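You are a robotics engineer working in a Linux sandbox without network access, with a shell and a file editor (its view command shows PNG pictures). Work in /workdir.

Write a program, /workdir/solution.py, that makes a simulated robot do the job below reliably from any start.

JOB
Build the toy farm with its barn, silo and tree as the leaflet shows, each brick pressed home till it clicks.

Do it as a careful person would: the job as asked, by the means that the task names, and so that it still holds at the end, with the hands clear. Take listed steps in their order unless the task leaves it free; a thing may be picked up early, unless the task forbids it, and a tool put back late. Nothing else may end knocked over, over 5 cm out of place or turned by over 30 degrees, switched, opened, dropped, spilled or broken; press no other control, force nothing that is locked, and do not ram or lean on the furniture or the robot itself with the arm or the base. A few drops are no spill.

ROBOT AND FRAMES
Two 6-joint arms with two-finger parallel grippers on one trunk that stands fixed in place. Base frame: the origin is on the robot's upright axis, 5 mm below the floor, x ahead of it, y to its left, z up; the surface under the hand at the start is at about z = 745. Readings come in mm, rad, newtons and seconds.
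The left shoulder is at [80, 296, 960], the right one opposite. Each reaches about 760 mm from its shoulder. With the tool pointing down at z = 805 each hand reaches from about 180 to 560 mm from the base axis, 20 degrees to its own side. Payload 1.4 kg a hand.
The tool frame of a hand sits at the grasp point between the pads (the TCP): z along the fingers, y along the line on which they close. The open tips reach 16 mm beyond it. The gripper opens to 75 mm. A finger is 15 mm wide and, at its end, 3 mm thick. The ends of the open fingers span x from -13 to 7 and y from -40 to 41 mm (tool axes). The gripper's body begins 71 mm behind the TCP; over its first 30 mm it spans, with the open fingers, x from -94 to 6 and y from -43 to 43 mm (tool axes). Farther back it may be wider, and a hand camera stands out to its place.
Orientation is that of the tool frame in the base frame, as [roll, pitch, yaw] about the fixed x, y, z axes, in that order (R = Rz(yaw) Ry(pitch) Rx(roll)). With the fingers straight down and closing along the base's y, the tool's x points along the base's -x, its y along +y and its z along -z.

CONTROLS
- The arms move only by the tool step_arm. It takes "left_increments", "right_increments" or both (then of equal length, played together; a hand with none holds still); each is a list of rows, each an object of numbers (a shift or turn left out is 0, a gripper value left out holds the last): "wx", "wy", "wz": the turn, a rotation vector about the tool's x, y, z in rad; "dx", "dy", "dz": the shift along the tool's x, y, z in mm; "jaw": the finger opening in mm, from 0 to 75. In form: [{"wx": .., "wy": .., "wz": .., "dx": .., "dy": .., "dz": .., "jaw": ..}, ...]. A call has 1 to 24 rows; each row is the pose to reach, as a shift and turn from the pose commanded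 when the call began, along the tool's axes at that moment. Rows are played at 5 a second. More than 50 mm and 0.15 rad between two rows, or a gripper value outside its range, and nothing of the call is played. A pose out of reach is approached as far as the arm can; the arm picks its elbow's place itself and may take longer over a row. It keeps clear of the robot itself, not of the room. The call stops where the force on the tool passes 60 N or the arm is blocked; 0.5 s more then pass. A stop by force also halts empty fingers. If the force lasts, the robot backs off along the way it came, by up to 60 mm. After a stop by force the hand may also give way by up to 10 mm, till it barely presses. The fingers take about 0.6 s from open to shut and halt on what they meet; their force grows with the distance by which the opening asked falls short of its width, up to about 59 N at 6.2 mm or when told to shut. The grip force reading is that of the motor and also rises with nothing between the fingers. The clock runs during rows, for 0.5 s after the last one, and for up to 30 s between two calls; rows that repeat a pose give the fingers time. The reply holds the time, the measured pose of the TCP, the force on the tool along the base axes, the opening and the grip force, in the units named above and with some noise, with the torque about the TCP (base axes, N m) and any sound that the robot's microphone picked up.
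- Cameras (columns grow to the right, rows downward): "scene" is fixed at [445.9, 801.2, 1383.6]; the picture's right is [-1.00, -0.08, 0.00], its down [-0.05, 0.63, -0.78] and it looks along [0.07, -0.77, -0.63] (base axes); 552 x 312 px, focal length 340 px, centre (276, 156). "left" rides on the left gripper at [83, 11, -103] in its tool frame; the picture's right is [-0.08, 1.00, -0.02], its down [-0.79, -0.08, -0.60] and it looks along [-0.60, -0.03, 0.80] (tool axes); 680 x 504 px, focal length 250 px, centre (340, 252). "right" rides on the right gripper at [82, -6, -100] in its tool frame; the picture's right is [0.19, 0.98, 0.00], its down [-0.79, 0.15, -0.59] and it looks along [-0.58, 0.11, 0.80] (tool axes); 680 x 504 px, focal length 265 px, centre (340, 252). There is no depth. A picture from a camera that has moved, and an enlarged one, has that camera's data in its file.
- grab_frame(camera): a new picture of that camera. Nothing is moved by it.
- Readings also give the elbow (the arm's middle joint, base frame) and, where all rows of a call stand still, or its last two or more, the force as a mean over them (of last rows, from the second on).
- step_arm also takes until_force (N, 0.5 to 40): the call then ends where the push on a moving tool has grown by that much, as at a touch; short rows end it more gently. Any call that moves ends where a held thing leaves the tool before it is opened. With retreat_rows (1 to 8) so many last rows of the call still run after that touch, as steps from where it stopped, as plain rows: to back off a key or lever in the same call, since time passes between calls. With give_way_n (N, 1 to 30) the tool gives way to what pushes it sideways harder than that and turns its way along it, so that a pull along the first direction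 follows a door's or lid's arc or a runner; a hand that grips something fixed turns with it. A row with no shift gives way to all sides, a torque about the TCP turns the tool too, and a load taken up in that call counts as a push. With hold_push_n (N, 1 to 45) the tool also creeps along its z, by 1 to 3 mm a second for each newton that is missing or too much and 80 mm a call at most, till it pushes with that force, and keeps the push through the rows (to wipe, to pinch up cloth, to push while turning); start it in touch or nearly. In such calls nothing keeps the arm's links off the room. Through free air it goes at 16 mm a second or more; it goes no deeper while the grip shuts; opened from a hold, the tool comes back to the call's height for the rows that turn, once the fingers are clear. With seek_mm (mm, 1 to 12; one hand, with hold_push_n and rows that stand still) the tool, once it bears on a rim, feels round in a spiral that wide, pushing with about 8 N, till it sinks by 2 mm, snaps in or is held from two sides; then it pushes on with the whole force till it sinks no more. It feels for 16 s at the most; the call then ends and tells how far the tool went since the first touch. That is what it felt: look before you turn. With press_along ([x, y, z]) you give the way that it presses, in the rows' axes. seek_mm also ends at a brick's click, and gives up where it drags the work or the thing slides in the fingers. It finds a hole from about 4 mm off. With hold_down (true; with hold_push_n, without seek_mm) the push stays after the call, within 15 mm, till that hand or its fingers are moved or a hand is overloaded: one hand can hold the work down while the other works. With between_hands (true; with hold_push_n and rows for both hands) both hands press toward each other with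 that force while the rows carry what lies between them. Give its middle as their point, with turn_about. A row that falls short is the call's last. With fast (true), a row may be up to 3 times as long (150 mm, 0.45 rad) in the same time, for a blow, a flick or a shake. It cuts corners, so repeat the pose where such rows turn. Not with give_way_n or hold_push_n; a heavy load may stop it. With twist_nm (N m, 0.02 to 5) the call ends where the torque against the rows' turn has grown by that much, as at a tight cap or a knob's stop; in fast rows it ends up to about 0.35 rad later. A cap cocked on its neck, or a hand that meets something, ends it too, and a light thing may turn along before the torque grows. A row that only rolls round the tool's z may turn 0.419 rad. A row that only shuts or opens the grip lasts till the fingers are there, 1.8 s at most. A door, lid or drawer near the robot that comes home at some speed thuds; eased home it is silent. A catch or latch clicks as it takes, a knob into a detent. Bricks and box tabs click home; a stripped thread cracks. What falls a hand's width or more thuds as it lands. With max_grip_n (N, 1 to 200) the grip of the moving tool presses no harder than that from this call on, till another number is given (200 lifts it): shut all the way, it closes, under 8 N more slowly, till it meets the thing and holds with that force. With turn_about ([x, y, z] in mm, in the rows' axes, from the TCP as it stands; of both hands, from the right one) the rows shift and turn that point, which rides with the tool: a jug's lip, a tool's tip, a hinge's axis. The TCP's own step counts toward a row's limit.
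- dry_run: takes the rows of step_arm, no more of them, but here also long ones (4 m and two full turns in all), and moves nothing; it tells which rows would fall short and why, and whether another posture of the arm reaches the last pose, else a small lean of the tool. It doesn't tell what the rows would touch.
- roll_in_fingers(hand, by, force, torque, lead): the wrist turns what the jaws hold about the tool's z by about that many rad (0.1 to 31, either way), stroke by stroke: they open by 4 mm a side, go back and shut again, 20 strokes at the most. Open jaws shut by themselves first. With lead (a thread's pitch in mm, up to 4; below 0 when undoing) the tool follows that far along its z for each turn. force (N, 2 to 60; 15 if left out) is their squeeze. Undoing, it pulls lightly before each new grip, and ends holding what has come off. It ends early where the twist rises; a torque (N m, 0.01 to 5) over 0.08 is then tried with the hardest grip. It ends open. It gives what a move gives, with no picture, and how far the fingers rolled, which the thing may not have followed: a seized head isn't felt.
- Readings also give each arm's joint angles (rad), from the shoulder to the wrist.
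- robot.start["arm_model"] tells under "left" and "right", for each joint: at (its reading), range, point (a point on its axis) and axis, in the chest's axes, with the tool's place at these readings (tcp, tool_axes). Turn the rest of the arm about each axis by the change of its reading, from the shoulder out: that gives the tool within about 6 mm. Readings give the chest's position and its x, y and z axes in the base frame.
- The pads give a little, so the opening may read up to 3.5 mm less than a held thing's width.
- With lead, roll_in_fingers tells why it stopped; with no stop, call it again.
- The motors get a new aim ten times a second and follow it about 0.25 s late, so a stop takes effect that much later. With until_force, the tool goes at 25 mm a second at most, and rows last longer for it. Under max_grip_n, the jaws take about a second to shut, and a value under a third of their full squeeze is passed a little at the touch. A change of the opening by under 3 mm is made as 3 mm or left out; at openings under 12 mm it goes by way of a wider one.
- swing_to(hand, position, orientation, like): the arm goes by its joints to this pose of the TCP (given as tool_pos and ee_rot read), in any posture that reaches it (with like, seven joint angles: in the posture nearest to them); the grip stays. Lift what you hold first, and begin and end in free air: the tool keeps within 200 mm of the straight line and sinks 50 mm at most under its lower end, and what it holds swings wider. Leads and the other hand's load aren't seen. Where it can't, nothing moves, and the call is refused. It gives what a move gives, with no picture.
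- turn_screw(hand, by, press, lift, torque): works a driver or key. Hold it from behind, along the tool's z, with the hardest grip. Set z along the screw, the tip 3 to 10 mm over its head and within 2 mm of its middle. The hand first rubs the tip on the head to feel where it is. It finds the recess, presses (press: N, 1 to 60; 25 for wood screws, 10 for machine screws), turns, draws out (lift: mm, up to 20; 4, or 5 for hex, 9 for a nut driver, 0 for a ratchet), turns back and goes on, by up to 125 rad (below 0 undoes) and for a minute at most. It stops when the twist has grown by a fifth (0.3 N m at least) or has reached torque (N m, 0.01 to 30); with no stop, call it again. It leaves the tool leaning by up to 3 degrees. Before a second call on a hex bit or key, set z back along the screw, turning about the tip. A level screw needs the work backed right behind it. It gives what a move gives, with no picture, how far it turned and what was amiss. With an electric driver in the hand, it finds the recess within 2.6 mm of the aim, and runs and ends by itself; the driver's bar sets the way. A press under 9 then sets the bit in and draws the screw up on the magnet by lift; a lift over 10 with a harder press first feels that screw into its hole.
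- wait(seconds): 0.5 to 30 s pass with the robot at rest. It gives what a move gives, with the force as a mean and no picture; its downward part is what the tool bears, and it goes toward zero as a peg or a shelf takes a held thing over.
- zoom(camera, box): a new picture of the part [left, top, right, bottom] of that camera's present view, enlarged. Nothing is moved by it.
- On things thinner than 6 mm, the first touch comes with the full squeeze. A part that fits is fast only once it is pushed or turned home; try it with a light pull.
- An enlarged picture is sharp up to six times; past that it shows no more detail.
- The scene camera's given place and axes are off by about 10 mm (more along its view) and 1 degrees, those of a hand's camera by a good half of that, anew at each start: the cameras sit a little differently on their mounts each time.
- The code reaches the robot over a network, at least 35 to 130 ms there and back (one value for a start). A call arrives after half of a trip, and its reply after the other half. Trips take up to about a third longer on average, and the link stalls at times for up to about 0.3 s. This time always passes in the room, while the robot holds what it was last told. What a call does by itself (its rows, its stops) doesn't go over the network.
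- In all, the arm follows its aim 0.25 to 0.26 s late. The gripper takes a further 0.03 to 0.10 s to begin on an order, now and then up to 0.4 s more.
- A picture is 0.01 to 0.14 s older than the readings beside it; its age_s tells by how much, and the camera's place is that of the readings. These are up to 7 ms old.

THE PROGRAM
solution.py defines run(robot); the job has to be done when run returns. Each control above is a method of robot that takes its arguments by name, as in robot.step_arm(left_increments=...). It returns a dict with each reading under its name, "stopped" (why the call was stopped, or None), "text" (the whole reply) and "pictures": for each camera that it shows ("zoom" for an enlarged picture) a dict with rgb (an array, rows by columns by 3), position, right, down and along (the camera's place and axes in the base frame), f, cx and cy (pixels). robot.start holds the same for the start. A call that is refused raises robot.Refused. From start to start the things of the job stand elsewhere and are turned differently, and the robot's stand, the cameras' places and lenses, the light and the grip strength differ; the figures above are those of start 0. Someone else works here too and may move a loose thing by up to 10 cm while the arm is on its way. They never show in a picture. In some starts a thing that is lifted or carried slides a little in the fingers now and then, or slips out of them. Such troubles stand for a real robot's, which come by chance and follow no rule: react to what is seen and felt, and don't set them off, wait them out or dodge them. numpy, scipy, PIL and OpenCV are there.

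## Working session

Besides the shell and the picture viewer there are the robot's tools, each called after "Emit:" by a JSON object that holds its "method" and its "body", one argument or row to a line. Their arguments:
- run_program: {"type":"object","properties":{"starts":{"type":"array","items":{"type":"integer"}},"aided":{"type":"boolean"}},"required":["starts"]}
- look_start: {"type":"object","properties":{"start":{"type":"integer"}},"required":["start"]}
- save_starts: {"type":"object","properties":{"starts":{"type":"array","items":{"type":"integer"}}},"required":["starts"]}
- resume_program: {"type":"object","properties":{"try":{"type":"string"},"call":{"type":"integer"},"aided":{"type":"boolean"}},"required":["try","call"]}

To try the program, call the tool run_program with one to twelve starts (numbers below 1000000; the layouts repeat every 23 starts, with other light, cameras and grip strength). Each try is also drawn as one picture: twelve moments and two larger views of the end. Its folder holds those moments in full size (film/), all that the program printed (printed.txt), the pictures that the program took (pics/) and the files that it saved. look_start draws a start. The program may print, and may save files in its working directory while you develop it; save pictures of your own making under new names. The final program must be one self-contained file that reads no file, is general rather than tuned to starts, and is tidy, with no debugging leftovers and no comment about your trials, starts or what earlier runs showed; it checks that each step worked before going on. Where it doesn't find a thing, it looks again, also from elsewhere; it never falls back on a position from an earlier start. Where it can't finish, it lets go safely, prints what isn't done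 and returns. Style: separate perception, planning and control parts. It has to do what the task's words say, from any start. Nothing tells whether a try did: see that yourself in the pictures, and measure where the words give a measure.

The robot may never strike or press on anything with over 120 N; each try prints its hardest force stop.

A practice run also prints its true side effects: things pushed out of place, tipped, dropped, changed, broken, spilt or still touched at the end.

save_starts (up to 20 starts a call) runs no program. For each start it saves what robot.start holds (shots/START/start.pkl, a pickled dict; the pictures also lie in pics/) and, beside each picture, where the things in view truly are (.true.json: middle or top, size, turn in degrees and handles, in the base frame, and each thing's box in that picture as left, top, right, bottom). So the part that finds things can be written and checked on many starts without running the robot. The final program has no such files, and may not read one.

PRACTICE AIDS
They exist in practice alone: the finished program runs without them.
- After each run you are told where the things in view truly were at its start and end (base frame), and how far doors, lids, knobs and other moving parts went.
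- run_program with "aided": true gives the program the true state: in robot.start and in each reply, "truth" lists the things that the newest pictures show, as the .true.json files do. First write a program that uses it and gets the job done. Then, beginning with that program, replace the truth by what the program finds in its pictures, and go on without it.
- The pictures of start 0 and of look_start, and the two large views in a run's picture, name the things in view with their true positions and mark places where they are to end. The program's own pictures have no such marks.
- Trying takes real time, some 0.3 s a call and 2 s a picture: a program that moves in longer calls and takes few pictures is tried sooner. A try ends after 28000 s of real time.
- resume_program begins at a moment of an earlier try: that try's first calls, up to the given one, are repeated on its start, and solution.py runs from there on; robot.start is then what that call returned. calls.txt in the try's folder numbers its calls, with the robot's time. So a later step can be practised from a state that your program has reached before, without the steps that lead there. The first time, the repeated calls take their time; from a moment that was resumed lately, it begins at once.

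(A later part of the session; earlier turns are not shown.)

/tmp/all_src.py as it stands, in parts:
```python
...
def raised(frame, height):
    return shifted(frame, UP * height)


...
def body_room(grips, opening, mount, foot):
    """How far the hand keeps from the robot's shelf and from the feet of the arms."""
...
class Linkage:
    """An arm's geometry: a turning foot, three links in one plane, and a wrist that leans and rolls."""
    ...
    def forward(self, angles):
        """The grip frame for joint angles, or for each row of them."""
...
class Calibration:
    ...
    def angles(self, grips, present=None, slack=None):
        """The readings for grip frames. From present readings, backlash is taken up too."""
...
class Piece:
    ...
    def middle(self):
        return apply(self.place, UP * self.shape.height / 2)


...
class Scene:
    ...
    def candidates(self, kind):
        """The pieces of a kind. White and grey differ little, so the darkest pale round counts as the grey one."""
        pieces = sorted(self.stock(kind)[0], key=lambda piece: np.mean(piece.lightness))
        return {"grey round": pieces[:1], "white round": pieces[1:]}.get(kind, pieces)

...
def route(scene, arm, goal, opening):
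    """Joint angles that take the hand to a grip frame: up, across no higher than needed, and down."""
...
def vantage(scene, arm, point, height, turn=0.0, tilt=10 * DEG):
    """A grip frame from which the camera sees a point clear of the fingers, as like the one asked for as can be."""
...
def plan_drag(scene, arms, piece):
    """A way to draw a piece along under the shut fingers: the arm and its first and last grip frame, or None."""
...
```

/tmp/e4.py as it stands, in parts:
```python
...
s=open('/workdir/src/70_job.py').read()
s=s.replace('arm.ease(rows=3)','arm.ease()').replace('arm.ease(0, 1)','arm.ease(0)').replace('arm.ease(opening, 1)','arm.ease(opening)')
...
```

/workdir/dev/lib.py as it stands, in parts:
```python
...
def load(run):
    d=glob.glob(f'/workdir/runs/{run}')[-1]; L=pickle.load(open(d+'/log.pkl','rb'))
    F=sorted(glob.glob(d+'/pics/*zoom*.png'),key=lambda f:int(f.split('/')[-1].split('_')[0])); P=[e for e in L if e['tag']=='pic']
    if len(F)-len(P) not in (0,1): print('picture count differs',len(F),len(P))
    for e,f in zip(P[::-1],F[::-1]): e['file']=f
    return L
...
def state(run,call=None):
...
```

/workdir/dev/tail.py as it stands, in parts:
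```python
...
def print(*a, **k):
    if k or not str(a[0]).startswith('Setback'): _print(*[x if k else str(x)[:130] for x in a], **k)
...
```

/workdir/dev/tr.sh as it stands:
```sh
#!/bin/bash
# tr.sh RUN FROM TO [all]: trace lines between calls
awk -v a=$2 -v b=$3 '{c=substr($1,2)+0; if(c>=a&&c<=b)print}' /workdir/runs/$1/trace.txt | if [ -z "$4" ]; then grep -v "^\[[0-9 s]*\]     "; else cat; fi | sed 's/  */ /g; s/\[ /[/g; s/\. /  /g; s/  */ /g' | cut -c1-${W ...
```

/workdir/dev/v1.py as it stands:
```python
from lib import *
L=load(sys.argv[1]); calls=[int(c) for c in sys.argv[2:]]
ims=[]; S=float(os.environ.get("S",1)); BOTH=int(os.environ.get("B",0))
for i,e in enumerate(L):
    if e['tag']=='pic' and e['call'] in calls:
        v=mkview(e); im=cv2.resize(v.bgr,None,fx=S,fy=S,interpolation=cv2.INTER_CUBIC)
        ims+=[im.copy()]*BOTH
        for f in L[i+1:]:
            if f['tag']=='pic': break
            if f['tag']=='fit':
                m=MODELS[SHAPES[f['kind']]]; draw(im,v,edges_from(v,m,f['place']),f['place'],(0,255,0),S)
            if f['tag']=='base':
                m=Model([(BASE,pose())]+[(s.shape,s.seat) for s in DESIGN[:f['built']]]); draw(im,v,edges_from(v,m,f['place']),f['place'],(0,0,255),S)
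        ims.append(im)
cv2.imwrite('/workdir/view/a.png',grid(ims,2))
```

Emit:
{"method": "run_program", "body": {
  "starts": [137,138,139,140,141,142,143,144,145,146,147,148]
}}

```text
start 137: the program ran to its end; ended at 966 s after 833 calls; force stops 0; side effects: none; picture: runs/034_start137/film.png
truly, at the start (base frame, mm): beige base plate middle [545.0, 112.0, 752.0], turned -11.0 degrees; red two-by-three brick middle [477.0, 551.0, 758.0], turned -76.0 degrees; red two-by-three brick middle [373.0, 351.0, 758.0], turned 20.0 degrees; yellow two-by-two brick middle [336.0, -257.0, 758.0], turned -7.0 degrees; red two-by-three brick middle [587.0, -230.0, 758.0], turned 27.0 degrees; red two-by-three brick middle [352.0, 185.0, 758.0], turned 132.0 degrees; white three-by-six building plate middle [476.0, 251.0, 752.0], turned 165.0 degrees; red two-by-three brick middle [574.0, 227.0, 758.0], turned 154.0 degrees; grey two-by-three sloped brick middle [488.0, -328.0, 758.0], turned 153.0 degrees; grey two-by-three sloped brick middle [541.0, 480.0, 758.0], turned 72.0 degrees; grey two-by-three sloped brick middle [562.0, -131.0, 758.0], turned 103.0 degrees; grey two-by-three sloped brick middle [476.0, -147.0, 758.0], turned -12.0 degrees; white two-by-three building tile middle [429.0, 440.0, 750.0], turned -119.0 degrees; blue round brick middle [334.0, 132.0, 758.0], turned 47.0 degrees; white round brick middle [660.0, 407.0, 758.0], turned -95.0 degrees; blue round brick middle [538.0, 362.0, 758.0], turned 61.0 degrees
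truly, at the end (base frame, mm): beige base plate middle [465.0, 140.0, 752.0], turned -11.0 degrees; red two-by-three brick middle [406.0, 175.0, 784.0], turned -101.0 degrees; red two-by-three brick middle [469.0, 163.0, 765.0], turned 79.0 degrees; yellow two-by-two brick middle [439.0, 177.0, 765.0], turned -11.0 degrees; red two-by-three brick middle [438.0, 169.0, 810.0], turned 79.0 degrees; red two-by-three brick middle [406.0, 175.0, 765.0], turned 79.0 degrees; white three-by-six building plate middle [438.0, 169.0, 797.0], turned 169.0 degrees; red two-by-three brick middle [469.0, 163.0, 784.0], turned 79.0 degrees; grey two-by-three sloped brick middle [406.0, 175.0, 810.0], turned 169.0 degrees; grey two-by-three sloped brick middle [469.0, 163.0, 810.0], turned -11.0 degrees; grey two-by-three sloped brick middle [453.0, 166.0, 829.0], turned -11.0 degrees; grey two-by-three sloped brick middle [422.0, 172.0, 829.0], turned 169.0 degrees; white two-by-three building tile middle [438.0, 169.0, 840.0], turned -100.0 degrees; blue round brick middle [533.0, 159.0, 803.0], turned 79.0 degrees; white round brick middle [533.0, 159.0, 822.0], turned -100.0 degrees; blue round brick middle [533.0, 159.0, 765.0], turned -11.0 degrees
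The farm is built.

start 138: the program ran to its end; ended at 1241 s after 1044 calls; force stops 0; side effects: none; picture: runs/034_start138/film.png
truly, at the start (base frame, mm): beige base plate middle [435.0, -43.0, 750.0], turned -92.0 degrees; red two-by-three brick middle [489.0, -287.0, 757.0], turned -50.0 degrees; red two-by-three brick middle [353.0, -398.0, 757.0], turned -148.0 degrees; yellow two-by-two brick middle [393.0, -178.0, 757.0], turned 121.0 degrees; red two-by-three brick middle [484.0, -177.0, 757.0], turned 43.0 degrees; red two-by-three brick middle [614.0, -202.0, 757.0], turned 136.0 degrees; white three-by-six building plate middle [528.0, 210.0, 750.0], turned 0.0 degrees; red two-by-three brick middle [621.0, -114.0, 757.0], turned -136.0 degrees; grey two-by-three sloped brick middle [501.0, 304.0, 757.0], turned 111.0 degrees; grey two-by-three sloped brick middle [326.0, -87.0, 757.0], turned 111.0 degrees; grey two-by-three sloped brick middle [402.0, -236.0, 757.0], turned 100.0 degrees; grey two-by-three sloped brick middle [454.0, 408.0, 757.0], turned 43.0 degrees; white two-by-three building tile middle [699.0, 388.0, 748.0], turned 171.0 degrees; blue round brick middle [470.0, 139.0, 757.0], turned 130.0 degrees; white round brick middle [625.0, -352.0, 757.0], turned -2.0 degrees; blue round brick middle [532.0, -470.0, 757.0], turned -38.0 degrees
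truly, at the end (base frame, mm): beige base plate middle [431.0, -35.0, 750.0], turned -93.0 degrees; red two-by-three brick middle [455.0, -36.0, 763.0], turned -3.0 degrees; red two-by-three brick middle [458.0, 28.0, 782.0], turned 177.0 degrees; yellow two-by-two brick middle [464.0, -4.0, 763.0], turned 177.0 degrees; red two-by-three brick middle [458.0, 28.0, 763.0], turned -3.0 degrees; red two-by-three brick middle [455.0, -36.0, 782.0], turned 177.0 degrees; white three-by-six building plate middle [456.0, -4.0, 795.0], turned -93.0 degrees; red two-by-three brick middle [456.0, -4.0, 808.0], turned -3.0 degrees; grey two-by-three sloped brick middle [457.0, 12.0, 827.0], turned 87.0 degrees; grey two-by-three sloped brick middle [458.0, 28.0, 808.0], turned 87.0 degrees; grey two-by-three sloped brick middle [456.0, -20.0, 827.0], turned -93.0 degrees; white two-by-three building tile middle [456.0, -4.0, 838.0], turned 177.0 degrees; blue round brick middle [459.0, -100.0, 801.0], turned 87.0 degrees; white round brick middle [459.0, -100.0, 782.0], turned -3.0 degrees; blue round brick middle [459.0, -100.0, 763.0], turned -3.0 degrees; white round brick middle [459.0, -100.0, 821.0], turned 177.0 degrees
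The farm is built.

start 139: the program ran to its end; ended at 1466 s after 1058 calls; force stops 0; side effects: none; picture: runs/034_start139/film.png
truly, at the start (base frame, mm): beige base plate middle [494.0, -114.0, 749.0], turned -65.0 degrees; red two-by-three brick middle [466.0, -401.0, 755.0], turned -61.0 degrees; red two-by-three brick middle [498.0, 335.0, 755.0], turned -112.0 degrees; yellow two-by-two brick middle [320.0, -175.0, 755.0], turned -127.0 degrees; red two-by-three brick middle [671.0, 124.0, 755.0], turned -145.0 degrees; red two-by-three brick middle [606.0, 86.0, 755.0], turned -138.0 degrees; white three-by-six building plate middle [677.0, 347.0, 749.0], turned 138.0 degrees; red two-by-three brick middle [371.0, -398.0, 755.0], turned 178.0 degrees; grey two-by-three sloped brick middle [526.0, -487.0, 755.0], turned -117.0 degrees; grey two-by-three sloped brick middle [535.0, 136.0, 755.0], turned -8.0 degrees; grey two-by-three sloped brick middle [500.0, -250.0, 755.0], turned 3.0 degrees; grey two-by-three sloped brick middle [768.0, 222.0, 755.0], turned 34.0 degrees; white two-by-three building tile middle [392.0, 66.0, 747.0], turned -35.0 degrees; blue round brick middle [284.0, -529.0, 755.0], turned -139.0 degrees; white round brick middle [333.0, -244.0, 755.0], turned 143.0 degrees; blue round brick middle [551.0, -300.0, 755.0], turned -171.0 degrees
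truly, at the end (base frame, mm): beige base plate middle [441.0, -139.0, 749.0], turned -68.0 degrees; red two-by-three brick middle [439.0, -71.0, 762.0], turned 22.0 degrees; red two-by-three brick middle [439.0, -71.0, 781.0], turned -158.0 degrees; yellow two-by-two brick middle [458.0, -98.0, 762.0], turned -68.0 degrees; red two-by-three brick middle [463.0, -130.0, 781.0], turned -158.0 degrees; white three-by-six building plate middle [451.0, -101.0, 794.0], turned 112.0 degrees; red two-by-three brick middle [463.0, -130.0, 762.0], turned -158.0 degrees; grey two-by-three sloped brick middle [445.0, -86.0, 826.0], turned 112.0 degrees; grey two-by-three sloped brick middle [439.0, -71.0, 807.0], turned 112.0 degrees; grey two-by-three sloped brick middle [457.0, -115.0, 826.0], turned -68.0 degrees; white two-by-three building tile middle [451.0, -101.0, 837.0], turned 22.0 degrees; white round brick middle [495.0, -187.0, 781.0], turned 112.0 degrees; blue round brick middle [495.0, -187.0, 762.0], turned -158.0 degrees; grey round brick middle [494.0, -187.0, 839.0], turned -158.0 degrees; brown round brick middle [415.0, -202.0, 762.0], turned -68.0 degrees; green two-by-four brick middle [415.0, -202.0, 781.0], turned -68.0 degrees
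The farm is built.

start 140: the program ran to its end; ended at 1186 s after 904 calls; force stops 0; side effects: none; picture: runs/034_start140/film.png
truly, at the start (base frame, mm): beige base plate middle [400.0, -65.0, 736.0], turned -93.0 degrees; red two-by-three brick middle [366.0, 349.0, 742.0], turned -18.0 degrees; red two-by-three brick middle [532.0, -119.0, 742.0], turned 120.0 degrees; yellow two-by-two brick middle [304.0, -387.0, 742.0], turned 93.0 degrees; red two-by-three brick middle [464.0, 166.0, 742.0], turned -11.0 degrees; red two-by-three brick middle [306.0, -312.0, 742.0], turned -19.0 degrees; white three-by-six building plate middle [280.0, -79.0, 736.0], turned -97.0 degrees; red two-by-three brick middle [500.0, -320.0, 742.0], turned -66.0 degrees; grey two-by-three sloped brick middle [451.0, 62.0, 742.0], turned -126.0 degrees; grey two-by-three sloped brick middle [402.0, -201.0, 742.0], turned -109.0 degrees; grey two-by-three sloped brick middle [708.0, 336.0, 742.0], turned 45.0 degrees; grey two-by-three sloped brick middle [506.0, 333.0, 742.0], turned 57.0 degrees; white two-by-three building tile middle [677.0, 400.0, 733.0], turned 119.0 degrees; blue round brick middle [575.0, 14.0, 742.0], turned 26.0 degrees; white round brick middle [386.0, 147.0, 742.0], turned -12.0 degrees; blue round brick middle [305.0, -181.0, 742.0], turned -33.0 degrees
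truly, at the end (base frame, mm): beige base plate middle [398.0, -65.0, 736.0], turned -94.0 degrees; red two-by-three brick middle [424.0, -35.0, 793.0], turned 176.0 degrees; red two-by-three brick middle [426.0, -3.0, 748.0], turned 176.0 degrees; yellow two-by-two brick middle [432.0, -36.0, 748.0], turned -94.0 degrees; red two-by-three brick middle [426.0, -3.0, 768.0], turned -4.0 degrees; red two-by-three brick middle [422.0, -67.0, 768.0], turned -4.0 degrees; white three-by-six building plate middle [424.0, -35.0, 780.0], turned -94.0 degrees; red two-by-three brick middle [422.0, -67.0, 748.0], turned -4.0 degrees; grey two-by-three sloped brick middle [427.0, -3.0, 793.0], turned 86.0 degrees; grey two-by-three sloped brick middle [422.0, -67.0, 793.0], turned -94.0 degrees; grey two-by-three sloped brick middle [423.0, -51.0, 812.0], turned -94.0 degrees; grey two-by-three sloped brick middle [426.0, -19.0, 812.0], turned 86.0 degrees; white two-by-three building tile middle [424.0, -35.0, 823.0], turned 176.0 degrees; blue round brick middle [426.0, -132.0, 787.0], turned -94.0 degrees; white round brick middle [426.0, -131.0, 768.0], turned -4.0 degrees; blue round brick middle [426.0, -131.0, 748.0], turned -94.0 degrees
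The farm is built.

start 141: the program ran to its end; ended at 1118 s after 893 calls; force stops 0; side effects: none; picture: runs/034_start141/film.png
truly, at the start (base frame, mm): beige base plate middle [585.0, -14.0, 747.0], turned -3.0 degrees; red two-by-three brick middle [355.0, -239.0, 753.0], turned -96.0 degrees; red two-by-three brick middle [545.0, -305.0, 753.0], turned -59.0 degrees; yellow two-by-two brick middle [531.0, 123.0, 753.0], turned -137.0 degrees; red two-by-three brick middle [588.0, -193.0, 753.0], turned -45.0 degrees; red two-by-three brick middle [555.0, 470.0, 753.0], turned 172.0 degrees; white three-by-six building plate middle [305.0, 420.0, 747.0], turned 97.0 degrees; red two-by-three brick middle [342.0, 193.0, 753.0], turned -27.0 degrees; grey two-by-three sloped brick middle [426.0, 168.0, 753.0], turned -44.0 degrees; grey two-by-three sloped brick middle [426.0, -120.0, 753.0], turned -5.0 degrees; grey two-by-three sloped brick middle [350.0, 114.0, 753.0], turned 11.0 degrees; grey two-by-three sloped brick middle [391.0, 420.0, 753.0], turned -97.0 degrees; white two-by-three building tile middle [411.0, 281.0, 745.0], turned -3.0 degrees; blue round brick middle [359.0, 40.0, 753.0], turned -86.0 degrees; white round brick middle [686.0, 311.0, 753.0], turned -135.0 degrees; blue round brick middle [435.0, 107.0, 753.0], turned -69.0 degrees
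truly, at the end (base frame, mm): beige base plate middle [415.0, 10.0, 747.0], turned -4.0 degrees; red two-by-three brick middle [353.0, 39.0, 779.0], turned -94.0 degrees; red two-by-three brick middle [417.0, 34.0, 760.0], turned -94.0 degrees; yellow two-by-two brick middle [386.0, 45.0, 760.0], turned -94.0 degrees; red two-by-three brick middle [385.0, 37.0, 805.0], turned -94.0 degrees; red two-by-three brick middle [417.0, 34.0, 779.0], turned 86.0 degrees; white three-by-six building plate middle [385.0, 37.0, 792.0], turned -4.0 degrees; red two-by-three brick middle [353.0, 39.0, 760.0], turned -94.0 degrees; grey two-by-three sloped brick middle [417.0, 34.0, 805.0], turned -4.0 degrees; grey two-by-three sloped brick middle [369.0, 38.0, 824.0], turned 176.0 degrees; grey two-by-three sloped brick middle [401.0, 35.0, 824.0], turned -4.0 degrees; grey two-by-three sloped brick middle [353.0, 39.0, 805.0], turned 176.0 degrees; white two-by-three building tile middle [385.0, 37.0, 835.0], turned -94.0 degrees; blue round brick middle [481.0, 37.0, 798.0], turned -94.0 degrees; white round brick middle [481.0, 37.0, 818.0], turned 176.0 degrees; blue round brick middle [481.0, 37.0, 760.0], turned 176.0 degrees
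The farm is built.

start 142: the program ran to its end; ended at 1027 s after 812 calls; force stops 0; side effects: none; picture: runs/034_start142/film.png
truly, at the start (base frame, mm): beige base plate middle [462.0, 62.0, 742.0], turned -109.0 degrees; red two-by-three brick middle [295.0, 104.0, 749.0], turned -31.0 degrees; red two-by-three brick middle [546.0, -286.0, 749.0], turned 50.0 degrees; yellow two-by-two brick middle [307.0, -139.0, 749.0], turned 84.0 degrees; red two-by-three brick middle [402.0, -397.0, 749.0], turned 46.0 degrees; red two-by-three brick middle [612.0, -141.0, 749.0], turned -105.0 degrees; white three-by-six building plate middle [473.0, 211.0, 742.0], turned -60.0 degrees; red two-by-three brick middle [316.0, 306.0, 749.0], turned -152.0 degrees; grey two-by-three sloped brick middle [467.0, 505.0, 749.0], turned -126.0 degrees; grey two-by-three sloped brick middle [360.0, -120.0, 749.0], turned 166.0 degrees; grey two-by-three sloped brick middle [562.0, 183.0, 749.0], turned -73.0 degrees; grey two-by-three sloped brick middle [363.0, 394.0, 749.0], turned -69.0 degrees; white two-by-three building tile middle [462.0, 332.0, 740.0], turned 53.0 degrees; blue round brick middle [323.0, 190.0, 749.0], turned -139.0 degrees; white round brick middle [301.0, 17.0, 749.0], turned 59.0 degrees; blue round brick middle [525.0, -161.0, 749.0], turned -8.0 degrees
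truly, at the end (base frame, mm): beige base plate middle [462.0, 64.0, 742.0], turned -109.0 degrees; red two-by-three brick middle [505.0, 117.0, 755.0], turned -19.0 degrees; red two-by-three brick middle [484.0, 56.0, 774.0], turned 161.0 degrees; yellow two-by-two brick middle [502.0, 84.0, 755.0], turned -109.0 degrees; red two-by-three brick middle [495.0, 86.0, 800.0], turned 161.0 degrees; white three-by-six building plate middle [495.0, 86.0, 787.0], turned -109.0 degrees; red two-by-three brick middle [484.0, 56.0, 755.0], turned 161.0 degrees; grey two-by-three sloped brick middle [505.0, 117.0, 800.0], turned 71.0 degrees; grey two-by-three sloped brick middle [500.0, 101.0, 819.0], turned 71.0 degrees; grey two-by-three sloped brick middle [490.0, 71.0, 819.0], turned -109.0 degrees; grey two-by-three sloped brick middle [484.0, 56.0, 800.0], turned -109.0 degrees; white two-by-three building tile middle [495.0, 86.0, 830.0], turned -19.0 degrees; blue round brick middle [471.0, -7.0, 793.0], turned -109.0 degrees; white round brick middle [471.0, -7.0, 774.0], turned -19.0 degrees; blue round brick middle [471.0, -7.0, 755.0], turned 71.0 degrees; white round brick middle [471.0, -7.0, 813.0], turned 71.0 degrees
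The farm is built.

start 143: the program ran to its end; ended at 1246 s after 1018 calls; force stops 0; side effects: none; picture: runs/034_start143/film.png
truly, at the start (base frame, mm): beige base plate middle [475.0, -15.0, 755.0], turned -157.0 degrees; red two-by-three brick middle [582.0, 280.0, 761.0], turned -117.0 degrees; red two-by-three brick middle [619.0, -82.0, 761.0], turned 163.0 degrees; yellow two-by-two brick middle [434.0, -356.0, 761.0], turned -68.0 degrees; red two-by-three brick middle [530.0, -498.0, 761.0], turned 136.0 degrees; red two-by-three brick middle [515.0, 140.0, 761.0], turned -142.0 degrees; white three-by-six building plate middle [723.0, 291.0, 755.0], turned -91.0 degrees; red two-by-three brick middle [425.0, 407.0, 761.0], turned -120.0 degrees; grey two-by-three sloped brick middle [671.0, -491.0, 761.0], turned 178.0 degrees; grey two-by-three sloped brick middle [667.0, -292.0, 761.0], turned 90.0 degrees; grey two-by-three sloped brick middle [432.0, -255.0, 761.0], turned 91.0 degrees; grey two-by-three sloped brick middle [606.0, -371.0, 761.0], turned 17.0 degrees; white two-by-three building tile middle [403.0, 231.0, 753.0], turned 72.0 degrees; blue round brick middle [637.0, -160.0, 761.0], turned -173.0 degrees; white round brick middle [398.0, 141.0, 761.0], turned 179.0 degrees; blue round brick middle [489.0, -189.0, 761.0], turned 73.0 degrees
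truly, at the end (base frame, mm): beige base plate middle [465.0, -86.0, 755.0], turned -158.0 degrees; red two-by-three brick middle [474.0, -109.0, 787.0], turned -68.0 degrees; red two-by-three brick middle [503.0, -97.0, 812.0], turned 112.0 degrees; red two-by-three brick middle [533.0, -85.0, 787.0], turned 112.0 degrees; white three-by-six building plate middle [503.0, -97.0, 799.0], turned -158.0 degrees; red two-by-three brick middle [474.0, -109.0, 767.0], turned 112.0 degrees; grey two-by-three sloped brick middle [518.0, -91.0, 832.0], turned 22.0 degrees; grey two-by-three sloped brick middle [489.0, -103.0, 832.0], turned -158.0 degrees; grey two-by-three sloped brick middle [533.0, -85.0, 812.0], turned 22.0 degrees; grey two-by-three sloped brick middle [474.0, -109.0, 812.0], turned -158.0 degrees; white two-by-three building tile middle [503.0, -97.0, 842.0], turned -68.0 degrees; blue round brick middle [417.0, -140.0, 806.0], turned -158.0 degrees; white round brick middle [417.0, -140.0, 825.0], turned -158.0 degrees; blue round brick middle [417.0, -140.0, 768.0], turned 22.0 degrees; white round brick middle [417.0, -140.0, 787.0], turned -158.0 degrees; grey round brick middle [417.0, -140.0, 844.0], turned 112.0 degrees
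The farm is built.

start 144: the program ran to its end; ended at 1170 s after 880 calls; force stops 0; side effects: none; picture: runs/034_start144/film.png
truly, at the start (base frame, mm): beige base plate middle [427.0, 116.0, 750.0], turned -79.0 degrees; red two-by-three brick middle [477.0, 573.0, 757.0], turned -70.0 degrees; red two-by-three brick middle [320.0, 599.0, 757.0], turned -60.0 degrees; yellow two-by-two brick middle [296.0, 123.0, 757.0], turned -20.0 degrees; red two-by-three brick middle [600.0, 46.0, 757.0], turned 113.0 degrees; red two-by-three brick middle [482.0, -180.0, 757.0], turned 5.0 degrees; white three-by-six building plate middle [440.0, 330.0, 750.0], turned 49.0 degrees; red two-by-three brick middle [476.0, -267.0, 757.0], turned -22.0 degrees; grey two-by-three sloped brick middle [388.0, -196.0, 757.0], turned -105.0 degrees; grey two-by-three sloped brick middle [331.0, 293.0, 757.0], turned 23.0 degrees; grey two-by-three sloped brick middle [560.0, -233.0, 757.0], turned 130.0 degrees; grey two-by-three sloped brick middle [413.0, -99.0, 757.0], turned 67.0 degrees; white two-by-three building tile middle [332.0, 496.0, 748.0], turned -49.0 degrees; blue round brick middle [407.0, 425.0, 757.0], turned -105.0 degrees; white round brick middle [515.0, 395.0, 757.0], turned 13.0 degrees; blue round brick middle [296.0, -27.0, 757.0], turned 76.0 degrees
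truly, at the end (base frame, mm): beige base plate middle [425.0, 116.0, 750.0], turned -80.0 degrees; red two-by-three brick middle [448.0, 120.0, 763.0], turned -170.0 degrees; red two-by-three brick middle [437.0, 183.0, 763.0], turned -170.0 degrees; yellow two-by-two brick middle [450.0, 153.0, 763.0], turned 10.0 degrees; red two-by-three brick middle [443.0, 152.0, 808.0], turned 10.0 degrees; red two-by-three brick middle [448.0, 120.0, 782.0], turned -170.0 degrees; white three-by-six building plate middle [442.0, 152.0, 795.0], turned -80.0 degrees; red two-by-three brick middle [437.0, 183.0, 782.0], turned -170.0 degrees; grey two-by-three sloped brick middle [440.0, 167.0, 827.0], turned 100.0 degrees; grey two-by-three sloped brick middle [448.0, 120.0, 808.0], turned -80.0 degrees; grey two-by-three sloped brick middle [445.0, 136.0, 827.0], turned -80.0 degrees; grey two-by-three sloped brick middle [437.0, 183.0, 808.0], turned 100.0 degrees; white two-by-three building tile middle [443.0, 152.0, 838.0], turned 10.0 degrees; blue round brick middle [467.0, 59.0, 802.0], turned -170.0 degrees; white round brick middle [467.0, 59.0, 821.0], turned 10.0 degrees; blue round brick middle [468.0, 59.0, 763.0], turned 100.0 degrees
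Giving up: the left arm did not get there: out of reach.
Not built: green brick of step 10.

start 145: the program ran to its end; ended at 1024 s after 826 calls; force stops 0; side effects: none; picture: runs/034_start145/film.png
truly, at the start (base frame, mm): beige base plate middle [488.0, 81.0, 751.0], turned -80.0 degrees; red two-by-three brick middle [380.0, 197.0, 758.0], turned 143.0 degrees; red two-by-three brick middle [374.0, -275.0, 758.0], turned 109.0 degrees; yellow two-by-two brick middle [335.0, 141.0, 758.0], turned -111.0 degrees; red two-by-three brick middle [329.0, 261.0, 758.0], turned -34.0 degrees; red two-by-three brick middle [387.0, 340.0, 758.0], turned 113.0 degrees; white three-by-six building plate middle [451.0, 462.0, 751.0], turned 162.0 degrees; red two-by-three brick middle [614.0, 96.0, 758.0], turned -94.0 degrees; grey two-by-three sloped brick middle [513.0, -191.0, 758.0], turned -24.0 degrees; grey two-by-three sloped brick middle [365.0, 22.0, 758.0], turned 64.0 degrees; grey two-by-three sloped brick middle [421.0, 245.0, 758.0], turned 88.0 degrees; grey two-by-three sloped brick middle [605.0, -212.0, 758.0], turned -95.0 degrees; white two-by-three building tile middle [349.0, 535.0, 749.0], turned -56.0 degrees; blue round brick middle [525.0, 259.0, 758.0], turned -10.0 degrees; white round brick middle [577.0, 185.0, 758.0], turned 139.0 degrees; blue round brick middle [467.0, 581.0, 758.0], turned 165.0 degrees
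truly, at the end (base frame, mm): beige base plate middle [448.0, 132.0, 751.0], turned -81.0 degrees; red two-by-three brick middle [472.0, 136.0, 764.0], turned 9.0 degrees; red two-by-three brick middle [472.0, 136.0, 783.0], turned -171.0 degrees; yellow two-by-two brick middle [475.0, 169.0, 764.0], turned -171.0 degrees; red two-by-three brick middle [462.0, 199.0, 764.0], turned 9.0 degrees; red two-by-three brick middle [462.0, 199.0, 783.0], turned -171.0 degrees; white three-by-six building plate middle [467.0, 168.0, 796.0], turned 99.0 degrees; red two-by-three brick middle [467.0, 168.0, 809.0], turned -171.0 degrees; grey two-by-three sloped brick middle [465.0, 183.0, 828.0], turned 99.0 degrees; grey two-by-three sloped brick middle [462.0, 199.0, 809.0], turned 99.0 degrees; grey two-by-three sloped brick middle [472.0, 136.0, 809.0], turned -81.0 degrees; grey two-by-three sloped brick middle [470.0, 152.0, 828.0], turned -81.0 degrees; white two-by-three building tile middle [467.0, 168.0, 839.0], turned -171.0 degrees; blue round brick middle [490.0, 74.0, 764.0], turned -81.0 degrees; white round brick middle [490.0, 74.0, 783.0], turned 99.0 degrees; blue round brick middle [490.0, 74.0, 802.0], turned 99.0 degrees
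The farm is built.

start 146: the program ran to its end; ended at 1003 s after 833 calls; force stops 0; side effects: none; picture: runs/034_start146/film.png
truly, at the start (base frame, mm): beige base plate middle [422.0, 71.0, 744.0], turned -61.0 degrees; red two-by-three brick middle [323.0, -275.0, 751.0], turned -18.0 degrees; red two-by-three brick middle [481.0, -107.0, 751.0], turned 29.0 degrees; yellow two-by-two brick middle [403.0, -139.0, 751.0], turned -69.0 degrees; red two-by-three brick middle [577.0, 24.0, 751.0], turned -36.0 degrees; red two-by-three brick middle [407.0, -383.0, 751.0], turned -149.0 degrees; white three-by-six building plate middle [262.0, 391.0, 744.0], turned -128.0 degrees; red two-by-three brick middle [673.0, -192.0, 751.0], turned 83.0 degrees; grey two-by-three sloped brick middle [301.0, 156.0, 751.0], turned -90.0 degrees; grey two-by-three sloped brick middle [412.0, 381.0, 751.0], turned 151.0 degrees; grey two-by-three sloped brick middle [365.0, -70.0, 751.0], turned 27.0 degrees; grey two-by-three sloped brick middle [588.0, 108.0, 751.0], turned -121.0 degrees; white two-by-three building tile middle [407.0, 499.0, 742.0], turned -161.0 degrees; blue round brick middle [469.0, 220.0, 751.0], turned -67.0 degrees; white round brick middle [579.0, -340.0, 751.0], turned -63.0 degrees; blue round brick middle [308.0, -60.0, 751.0], turned 94.0 degrees
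truly, at the end (base frame, mm): beige base plate middle [421.0, 74.0, 744.0], turned -60.0 degrees; red two-by-three brick middle [442.0, 86.0, 757.0], turned 30.0 degrees; red two-by-three brick middle [410.0, 142.0, 757.0], turned 30.0 degrees; yellow two-by-two brick middle [433.0, 118.0, 757.0], turned -61.0 degrees; red two-by-three brick middle [442.0, 86.0, 776.0], turned -150.0 degrees; red two-by-three brick middle [410.0, 142.0, 776.0], turned -151.0 degrees; white three-by-six building plate middle [426.0, 114.0, 789.0], turned 120.0 degrees; red two-by-three brick middle [426.0, 114.0, 802.0], turned -150.0 degrees; grey two-by-three sloped brick middle [442.0, 86.0, 802.0], turned -60.0 degrees; grey two-by-three sloped brick middle [410.0, 142.0, 802.0], turned 120.0 degrees; grey two-by-three sloped brick middle [418.0, 128.0, 821.0], turned 120.0 degrees; grey two-by-three sloped brick middle [434.0, 100.0, 821.0], turned -61.0 degrees; white two-by-three building tile middle [426.0, 114.0, 832.0], turned -151.0 degrees; blue round brick middle [480.0, 34.0, 757.0], turned -60.0 degrees; white round brick middle [480.0, 34.0, 776.0], turned -60.0 degrees; blue round brick middle [480.0, 34.0, 796.0], turned 120.0 degrees
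The farm is built.

start 147: the program ran to its end; ended at 1164 s after 918 calls; force stops 0; side effects: none; picture: runs/034_start147/film.png
truly, at the start (base frame, mm): beige base plate middle [520.0, 88.0, 751.0], turned -160.0 degrees; red two-by-three brick middle [424.0, -47.0, 758.0], turned 142.0 degrees; red two-by-three brick middle [568.0, 452.0, 758.0], turned 48.0 degrees; yellow two-by-two brick middle [445.0, 379.0, 758.0], turned 141.0 degrees; red two-by-three brick middle [370.0, 472.0, 758.0], turned 41.0 degrees; red two-by-three brick middle [343.0, 97.0, 758.0], turned 150.0 degrees; white three-by-six building plate middle [276.0, 574.0, 751.0], turned -154.0 degrees; red two-by-three brick middle [443.0, 268.0, 758.0], turned -122.0 degrees; grey two-by-three sloped brick middle [513.0, -167.0, 758.0], turned 124.0 degrees; grey two-by-three sloped brick middle [551.0, -38.0, 758.0], turned -68.0 degrees; grey two-by-three sloped brick middle [630.0, 141.0, 758.0], turned 41.0 degrees; grey two-by-three sloped brick middle [650.0, -294.0, 758.0], turned -137.0 degrees; white two-by-three building tile middle [496.0, 303.0, 749.0], turned -37.0 degrees; blue round brick middle [390.0, 161.0, 758.0], turned -87.0 degrees; white round brick middle [412.0, -174.0, 758.0], turned -64.0 degrees; blue round brick middle [546.0, 232.0, 758.0], turned -116.0 degrees
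truly, at the end (base frame, mm): beige base plate middle [464.0, 146.0, 751.0], turned -162.0 degrees; red two-by-three brick middle [532.0, 143.0, 783.0], turned 108.0 degrees; red two-by-three brick middle [502.0, 133.0, 809.0], turned 108.0 degrees; yellow two-by-two brick middle [505.0, 126.0, 764.0], turned 108.0 degrees; red two-by-three brick middle [472.0, 123.0, 783.0], turned -72.0 degrees; red two-by-three brick middle [472.0, 123.0, 764.0], turned -72.0 degrees; white three-by-six building plate middle [502.0, 133.0, 796.0], turned -162.0 degrees; red two-by-three brick middle [532.0, 143.0, 764.0], turned -72.0 degrees; grey two-by-three sloped brick middle [532.0, 143.0, 809.0], turned 18.0 degrees; grey two-by-three sloped brick middle [517.0, 138.0, 828.0], turned 18.0 degrees; grey two-by-three sloped brick middle [487.0, 128.0, 828.0], turned -162.0 degrees; grey two-by-three sloped brick middle [472.0, 123.0, 809.0], turned -162.0 degrees; white two-by-three building tile middle [502.0, 133.0, 839.0], turned -72.0 degrees; blue round brick middle [413.0, 96.0, 803.0], turned -72.0 degrees; white round brick middle [413.0, 96.0, 822.0], turned -72.0 degrees; blue round brick middle [413.0, 96.0, 764.0], turned -162.0 degrees
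The farm is built.

start 148: the program ran to its end; ended at 1279 s after 1062 calls; force stops 0; side effects: none; picture: runs/034_start148/film.png
truly, at the start (base frame, mm): beige base plate middle [470.0, 88.0, 748.0], turned -173.0 degrees; red two-by-three brick middle [502.0, -147.0, 755.0], turned 68.0 degrees; red two-by-three brick middle [462.0, -230.0, 755.0], turned 179.0 degrees; yellow two-by-two brick middle [421.0, 333.0, 755.0], turned 22.0 degrees; red two-by-three brick middle [534.0, -270.0, 755.0], turned -62.0 degrees; red two-by-three brick middle [624.0, 222.0, 755.0], turned -73.0 degrees; white three-by-six building plate middle [325.0, 245.0, 748.0], turned 93.0 degrees; red two-by-three brick middle [513.0, 290.0, 755.0], turned -10.0 degrees; grey two-by-three sloped brick middle [429.0, 454.0, 755.0], turned -111.0 degrees; grey two-by-three sloped brick middle [624.0, 366.0, 755.0], turned 174.0 degrees; grey two-by-three sloped brick middle [677.0, -63.0, 755.0], turned -14.0 degrees; grey two-by-three sloped brick middle [325.0, 348.0, 755.0], turned -31.0 degrees; white two-by-three building tile middle [569.0, 504.0, 746.0], turned 15.0 degrees; blue round brick middle [324.0, -9.0, 755.0], turned -41.0 degrees; white round brick middle [627.0, 116.0, 755.0], turned 2.0 degrees; blue round brick middle [499.0, -35.0, 755.0], turned 132.0 degrees
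truly, at the end (base frame, mm): beige base plate middle [438.0, 111.0, 748.0], turned -171.0 degrees; red two-by-three brick middle [442.0, 88.0, 761.0], turned 99.0 degrees; red two-by-three brick middle [474.0, 93.0, 806.0], turned -81.0 degrees; yellow two-by-two brick middle [475.0, 85.0, 761.0], turned 9.0 degrees; red two-by-three brick middle [442.0, 88.0, 781.0], turned -81.0 degrees; red two-by-three brick middle [505.0, 97.0, 780.0], turned -81.0 degrees; white three-by-six building plate middle [474.0, 92.0, 793.0], turned -171.0 degrees; red two-by-three brick middle [505.0, 97.0, 761.0], turned -81.0 degrees; grey two-by-three sloped brick middle [442.0, 88.0, 806.0], turned -171.0 degrees; grey two-by-three sloped brick middle [505.0, 97.0, 806.0], turned 9.0 degrees; white two-by-three building tile middle [474.0, 93.0, 836.0], turned -81.0 degrees; blue round brick middle [380.0, 70.0, 761.0], turned -81.0 degrees; white round brick middle [380.0, 70.0, 819.0], turned 9.0 degrees; blue round brick middle [380.0, 70.0, 800.0], turned -171.0 degrees; white round brick middle [380.0, 70.0, 780.0], turned -81.0 degrees; grey round brick middle [380.0, 70.0, 838.0], turned -81.0 degrees
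The farm is built.
```

```bash
cd /workdir; python dev/sum.py '034_*' 300; grep -n "PICK green brick" runs/034_start144/trace.txt | head -3; grep -E "PICK|DRAG|SETBACK|TEXT.*reach" runs/034_start144/trace.txt | tail -62 | cut -c1-250 | head -36
```

```text
034_start137 966s pS 12p 24t 18 12 x12 24p 18p 12 24p 18dp 18 18t 12 12 12p 12 18t 12 12 12t
034_start138 1241s <34 CALIBRATE AGAIN><58 CALIBRATE AGAIN> 12 12t x18 18 24 xx24 18p 18 x18 18 <slid 566>x<slid 609>.<slid 611>.T613:38d x18t 12  12d p 12t 12p x12 12t
034_start139 1466s <34 CALIBRATE AGAIN>S x18 xx12t 18 18p x18d .38 18d 18 30p 24dddddddpp 24 x24t 12 12 <slid 821>.T830:24 12 18tp 12<956 green beam is not where it was>p 18 18t
034_start140 1186s <34 CALIBRATE AGAIN> x24 18t xx24 24 18 .38<325 grey slope is not where it was><329 grey slope is not where it was> <slid 354><slid 357><slid 360>x24 24 x24p 24d 24p 24t 18 18p 18 18 18t x18 18 18t
034_start141 1118s ppS 18 12t 18 18 18 x.38 24 24 24p x30 24 x18t 12 12 <POP624>12p 12dp 18tp 12 x18 x12t
034_start142 1027s  x24 12t 24<POP218>p x24 18 xx.38 18p 18 24 24 18 24t 18 12 12 12 18t 18 18 12t
034_start143 1246s pS 18 xx12tp 18p xx18p 18dp .38 18dp x18p 18p<slid 630> 18d 24p <slid 748>24t 12 12p 12 12dp 18t 12 12 12t
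034_start144 1170s  18 xt 18p 18p 18 30 18p 18 12p 18p . 30t 12 12 12 12 <slid 676>12t 12 12<741 green brick is not where it was><747 left arm did not get there: out of reach><751 green brick is not where it was>d<759 left arm did not get there: out of reach>d<765 left arm did not get there: out of reach>d<771 left ar
034_start145 1024s pS 24 12t 24 24p 24 .<slid 277>.46 24d x24 24<409 grey slope is not where it was><413 grey slope is not where it was>p 24dp 24 24t 12 18 12p 12 18t 18 12 18t
034_start146 1003s  18 18t<173 red brick is not where it was><177 red brick is not where it was>p 30 24p 24 ..46 x18p 18 18 18d <slid 511>. xx24t 18 18 12 12 18t x18 18 12t
034_start147 1164s ppS <118 base plate is not where it was>pS 12 x12t  12 12 18p 12 xxp<slid 413> xxxd 12dd<540 grey slope is not where it was>p<slid 555>p 12 12t  12 12  tp p dp 12t
034_start148 1279s S 12 t <POP196>18T199:24 18 18 .T310:24 18 xxxxx<450 red brick of step 5 does not go onto its studs>p x12 xx18p 18dp xx18 x18t  24 12p 12 12t 12 x12d t
819:[739 920s] PICK green brick left [191.8 368.6 753.4] tilt -10.0 width 31.5
825:[745 930s] PICK green brick left [191.9 368.4 753.8] tilt -10.0 width 31.5
828:[749 936s] PICK green brick left [191.9 368.4 753.8] tilt -10.0 width 31.5
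[758 951s]   TEXT step_arm ["left hand out of reach, approached as far as the arm can: row 9 (row 9: the arm would meet the robot's body; short by 5.0 mm and 0.14 rad)"]
[759 951s] SETBACK the left arm did not get there: out of reach
[763 957s] DRAG green brick left [193.3 368.3 753.3] [80.  0.  0.] [-0.6 -0.  -0.8]
[764 962s]   TEXT step_arm ["left hand out of reach, approached as far as the arm can: row 20 (row 20: the arm would meet the robot's body; short by 17.0 mm and 0.017 rad)"]
[765 963s] SETBACK the left arm did not get there: out of reach
[769 971s] DRAG green brick left [192.7 368.8 752.9] [80.  0.  0.] [-0.8 -0.  -0.6]
[770 974s]   TEXT step_arm ["left hand out of reach, approached as far as the arm can: row 10 (row 10: the arm would meet the robot's body; short by 3.0 mm and 0.14 rad)"]
[771 975s] SETBACK the left arm did not get there: out of reach
[775 981s] DRAG green brick left [192.9 368.  753. ] [80.  0.  0.] [-0.8 -0.  -0.6]
[776 983s]   TEXT step_arm ["left hand out of reach, approached as far as the arm can: row 6 (row 6: the arm would meet the robot's body; short by 3.0 mm and 0.087 rad)"]
[777 984s] SETBACK the left arm did not get there: out of reach
[781 989s] DRAG green brick left [192.5 368.2 753.4] [80.  0.  0.] [-0.8 -0.  -0.6]
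[782 993s]   TEXT step_arm ["left hand out of reach, approached as far as the arm can: row 14 (row 14: the arm would meet the robot's body; short by 2.0 mm and 0.105 rad)"]
[783 994s] SETBACK the left arm did not get there: out of reach
[787 1000s] DRAG green brick left [192.8 368.1 753.2] [80.  0.  0.] [-0.3 -0.  -1. ]
[788 1003s]   TEXT step_arm ["left hand out of reach, approached as far as the arm can: row 9 (row 9: the arm would meet the robot's body; short by 3.0 mm and 0.0 rad)"]
[789 1004s] SETBACK the left arm did not get there: out of reach
[793 1010s] DRAG green brick left [193.1 368.7 753.7] [80.  0.  0.] [-0.3 -0.  -0.9]
[794 1015s]   TEXT step_arm ["left hand out of reach, approached as far as the arm can: row 22 (row 22: the arm would meet the robot's body; short by 19.0 mm and 0.0 rad)"]
[795 1016s] SETBACK the left arm did not get there: out of reach
[799 1024s] DRAG green brick left [193.  368.9 753.3] [80.  0.  0.] [-0.6 -0.  -0.8]
[800 1027s]   TEXT step_arm ["left hand out of reach, approached as far as the arm can: row 10 (row 10: the arm would meet the robot's body; short by 3.0 mm and 0.14 rad)"]
[801 1028s] SETBACK the left arm did not get there: out of reach
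[805 1033s] DRAG green brick left [192.8 368.8 753.3] [ 40.  -69.3   0. ] [-0.9 -0.  -0.5]
[806 1038s]   TEXT step_arm ["left hand out of reach, approached as far as the arm can: row 16 (row 16: the arm would meet the robot's body; short by 1.0 mm and 0.087 rad)"]
[807 1038s] SETBACK the left arm did not get there: out of reach
[811 1045s] DRAG green brick left [192.7 368.3 753.1] [ 69.3 -40.    0. ] [-0.8 -0.  -0.6]
[812 1048s]   TEXT step_arm ["left hand out of reach, approached as far as the arm can: row 9 (row 9: the arm would meet the robot's body; short by 5.0 mm and 0.157 rad)"]
[813 1049s] SETBACK the left arm did not get there: out of reach
[817 1055s] DRAG green brick left [192.4 368.9 753.2] [80.  0.  0.] [-0.3 -0.  -1. ]
[818 1058s]   TEXT step_arm ["left hand out of reach, approached as far as the arm can: row 9 (row 9: the arm would meet the robot's body; short by 5.0 mm and 0.0 rad)"]
[819 1058s] SETBACK the left arm did not get there: out of reach
[823 1064s] DRAG green brick left [192.8 368.7 753.3] [80.  0.  0.] [-0.5 -0.  -0.9]
[824 1068s]   TEXT step_arm ["left hand out of reach, approached as far as the arm can: row 14 (row 14: the arm would meet the robot's body; short by 1.0 mm and 0.087 rad)"]
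[825 1069s] SETBACK the left arm did not get there: out of reach
[829 1076s] DRAG green brick left [193.2 368.6 753.5] [80.  0.  0.] [-0.3 -0.  -0.9]
```

```bash
cd /workdir && W=220 dev/tr.sh 034_start144 738 760 all; cd dev; python v1.py 034_start144 741 743 751 753 > /dev/null; sed -n 740,760p ../runs/034_start144/calls.txt | cut -c1-150
```

```text
[738 919s] released [-0.4 1.1 -0.8 0.3 0.1 -0.1] 39.5
[739 920s] PICK green brick left [191.8 368.6 753.4] tilt -10.0 width 31.5
[741 926s] gone green brick [191.8 368.6 753.4] 0.35 0.54
[741 926s] approach False [0 0 0.] 0.0
[741 926s] SETBACK the green brick is not where it was
[743 928s] SEARCH ['green brick'] [191.8 368.6 753.4]
[745 930s] new green brick [191.9 368.4 753.8] -25.43 0.75 1.0 []
[745 930s] PICK green brick left [191.9 368.4 753.8] tilt -10.0 width 31.5
[746 934s] TEXT step_arm ["left hand out of reach, approached as far as the arm can: row 9 (row 9: the arm would meet the robot's body; short by 27.0 mm and 0.017 rad)"]
[747 934s] SETBACK the left arm did not get there: out of reach
[749 936s] PICK green brick left [191.9 368.4 753.8] tilt -10.0 width 31.5
[751 940s] gone green brick [191.9 368.4 753.8] 0.28 0.47
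[751 940s] approach False [0 0 0.] 0.0
[751 940s] SETBACK the green brick is not where it was
[753 942s] SEARCH ['green brick'] [191.9 368.4 753.8]
[755 945s] new green brick [191.7 368.7 753.9] -25.9 0.76 1.01 []
[757 948s] DRAG green brick left [192.6 369 753.3] [80 0 0.] [-0.5 -0 -0.9]
[758 951s] TEXT step_arm ["left hand out of reach, approached as far as the arm can: row 9 (row 9: the arm would meet the robot's body; short by 5.0 mm and 0.14 rad)"]
[759 951s] SETBACK the left arm did not get there: out of reach
740 925.5 s step_arm
741 925.6 s zoom
742 926.6 s step_arm
743 927.8 s step_arm
744 930.2 s step_arm
745 930.3 s zoom
746 933.7 s step_arm
747 934.5 s swing_to
748 935.3 s step_arm
749 936.5 s step_arm
750 940.0 s step_arm
751 940.1 s zoom
752 941.1 s step_arm
753 942.3 s step_arm
754 944.9 s step_arm
755 945.0 s zoom
756 947.9 s step_arm
757 948.0 s zoom
758 950.6 s step_arm
759 951.4 s swing_to
760 952.2 s step_arm
```

View /workdir/view/a.png

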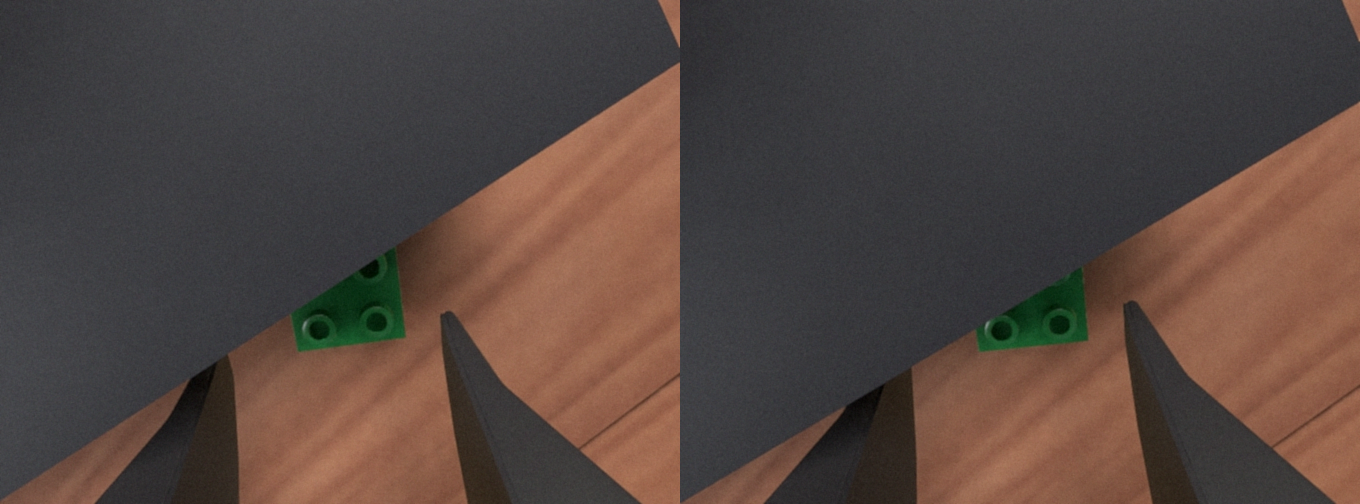

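```bash
cd /workdir/dev && cat > body13.py <<'E'
from lib import *
st=pickle.load(open('/workdir/shots/0/start.pkl','rb')); K=Linkage(st,'left'); print(K.limits.T)
for f in ('026','033'):
  D=pickle.load(open(f'/workdir/runs/{f}_start0/body.pkl','rb'))
  for q,t,*j in D['out']:
    if re.search(r'fall short: row 1\b',t):
        g=K.forward(q[0]); r=body_room(g,j[0] if j else 75,D['mount'],K.foot)
        if r>10: print(q[0],g[:3,3].round(),r.round(),t[28:45],re.search(r'\(row 1: (.*?rad)',t)[1])
for c in (756,762,768,786,792,798):
  b=state('034_start144',c); s=b.scene; p=s.candidates('green brick'); 
  if not p: continue
  a,first,last=plan_drag(s,b.arms,p[0]); g=vantage(s,a,np.r_[p[0].middle[:2],s.table],190); a.angles=a.calibration.angles(g)
  path=route(s,a,raised(first,25),75); print(c,first[:3,2]); G=a.linkage.forward(path)
  if c in (762,786): print(np.c_[path,G[:,:3,3],body_room(G,0,a.mount,a.linkage.foot),body_room(G,75,a.mount,a.linkage.foot)])
  print(path[-1], body_room(G[-1],0,a.mount,a.linkage.foot),body_room(G[-1],75,a.mount,a.linkage.foot),body_room(raised(first,25),0,a.mount,a.linkage.foot))
E
python body13.py
```

```text
[[-2.58 -1.54  0.03 -1.54  0.03 -2.06]
 [ 3.02  2.06  3.05  1.54  3.11  2.06]]
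[ 0.97  0.67  2.63 -0.51  2.37 -1.45] [340. 175. 755.] 37.0 row 1, 2, 3, 4, 5 the arm would meet the robot's body; short by 7.0 mm and 0.087 rad
762 [-0.5  -0.   -0.87]
[[ -0.42   0.02   2.39   0.75   1.61  -0.06 222.49 384.31 826.16  31.56  31.56]
 [ -0.42  -0.03   2.34   0.86   1.61  -0.06 222.56 384.31 848.79  31.59  31.59]
 [ -0.43  -0.02   2.33   0.88   1.62  -0.   218.85 383.02 848.46  29.37  29.37]
 [ -0.43  -0.     2.33   0.9    1.64   0.07 214.43 381.5  848.1   27.87  26.17]
 [ -0.43   0.02   2.32   0.92   1.66   0.16 209.52 379.85 847.72  27.93  19.55]
 [ -0.43   0.04   2.31   0.95   1.69   0.26 204.38 378.2  847.37  30.19  13.06]
 [ -0.44   0.06   2.31   0.97   1.71   0.36 199.25 376.71 847.06  29.56   7.35]
 [ -0.44   0.08   2.3    1.     1.74   0.46 194.34 375.52 846.81  25.21   3.01]
 [ -0.45   0.11   2.29   1.03   1.76   0.57 189.81 374.71 846.63  21.22   0.44]
 [ -0.45   0.13   2.29   1.06   1.78   0.66 185.76 374.28 846.5   17.67  -0.46]
 [ -0.45   0.14   2.28   1.08   1.81   0.75 182.26 374.2  846.42  14.61  -0.21]
 [ -0.45   0.16   2.27   1.1    1.82   0.82 179.35 374.36 846.36  12.07   0.57]
 [ -0.46   0.17   2.27   1.12   1.84   0.88 177.06 374.64 846.33  10.07   1.42]
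 [ -0.46   0.22   2.3    1.04   1.84   0.88 176.97 374.64 827.7    9.59 -17.2 ]
 [ -0.46   0.28   2.33   0.95   1.84   0.88 176.86 374.63 809.07   9.49 -21.  ]
 [ -0.46   0.34   2.35   0.87   1.84   0.88 176.74 374.62 790.41   9.36 -21.  ]]
[-0.46  0.34  2.35  0.87  1.84  0.88] 9.36313867841676 -21.0 21.604481262644413
768 [-0.57 -0.   -0.82]
[-0.06  0.39  2.37  0.94  1.65 -1.56] 23.952895515847082 -7.883002141903063 23.234467474571886
786 [-0.77 -0.   -0.64]
[[ -0.4    0.12   2.42   0.68   1.61  -0.12 218.38 381.25 802.78  36.27  36.26]
 [ -0.37   0.17   2.39   0.72   1.62  -0.2  213.63 379.04 801.89  42.39  36.04]
 [ -0.34   0.23   2.35   0.77   1.63  -0.29 208.48 376.92 800.85  38.07  36.24]
 [ -0.31   0.29   2.32   0.82   1.63  -0.39 203.33 375.06 799.69  33.85  30.77]
 [ -0.27   0.36   2.28   0.88   1.64  -0.5  198.58 373.56 798.45  30.07  22.07]
 [ -0.23   0.43   2.24   0.93   1.65  -0.6  194.52 372.39 797.2   26.97  14.48]
 [ -0.2    0.5    2.21   0.98   1.66  -0.71 191.28 371.46 795.99  24.64   8.44]
 [ -0.16   0.57   2.17   1.03   1.66  -0.81 188.84 370.66 794.88  23.     4.07]
 [ -0.13   0.62   2.14   1.08   1.67  -0.9  187.07 369.92 793.92  21.9    1.21]
 [ -0.1    0.67   2.12   1.12   1.68  -0.98 185.81 369.23 793.12  21.19  -0.45]
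 [ -0.08   0.71   2.1    1.15   1.68  -1.04 184.94 368.6  792.51  20.71  -1.3 ]
 [ -0.08   0.75   2.1    1.12   1.68  -1.04 184.88 368.56 782.03  21.38  -1.36]]
[-0.08  0.75  2.1   1.12  1.68 -1.04] 21.379295307653067 -1.3584638215067173 24.725159194578453
792 [-0.26 -0.   -0.97]
[-0.46  0.14  2.5   0.68  1.73  0.32] 9.187207316970785 -15.740832335977018 18.993799483195033
798 [-0.34 -0.   -0.94]
[-0.07  0.08  2.57  0.78  1.64 -1.58] 18.941440164881968 -13.932781661419423 20.247537105624644
```

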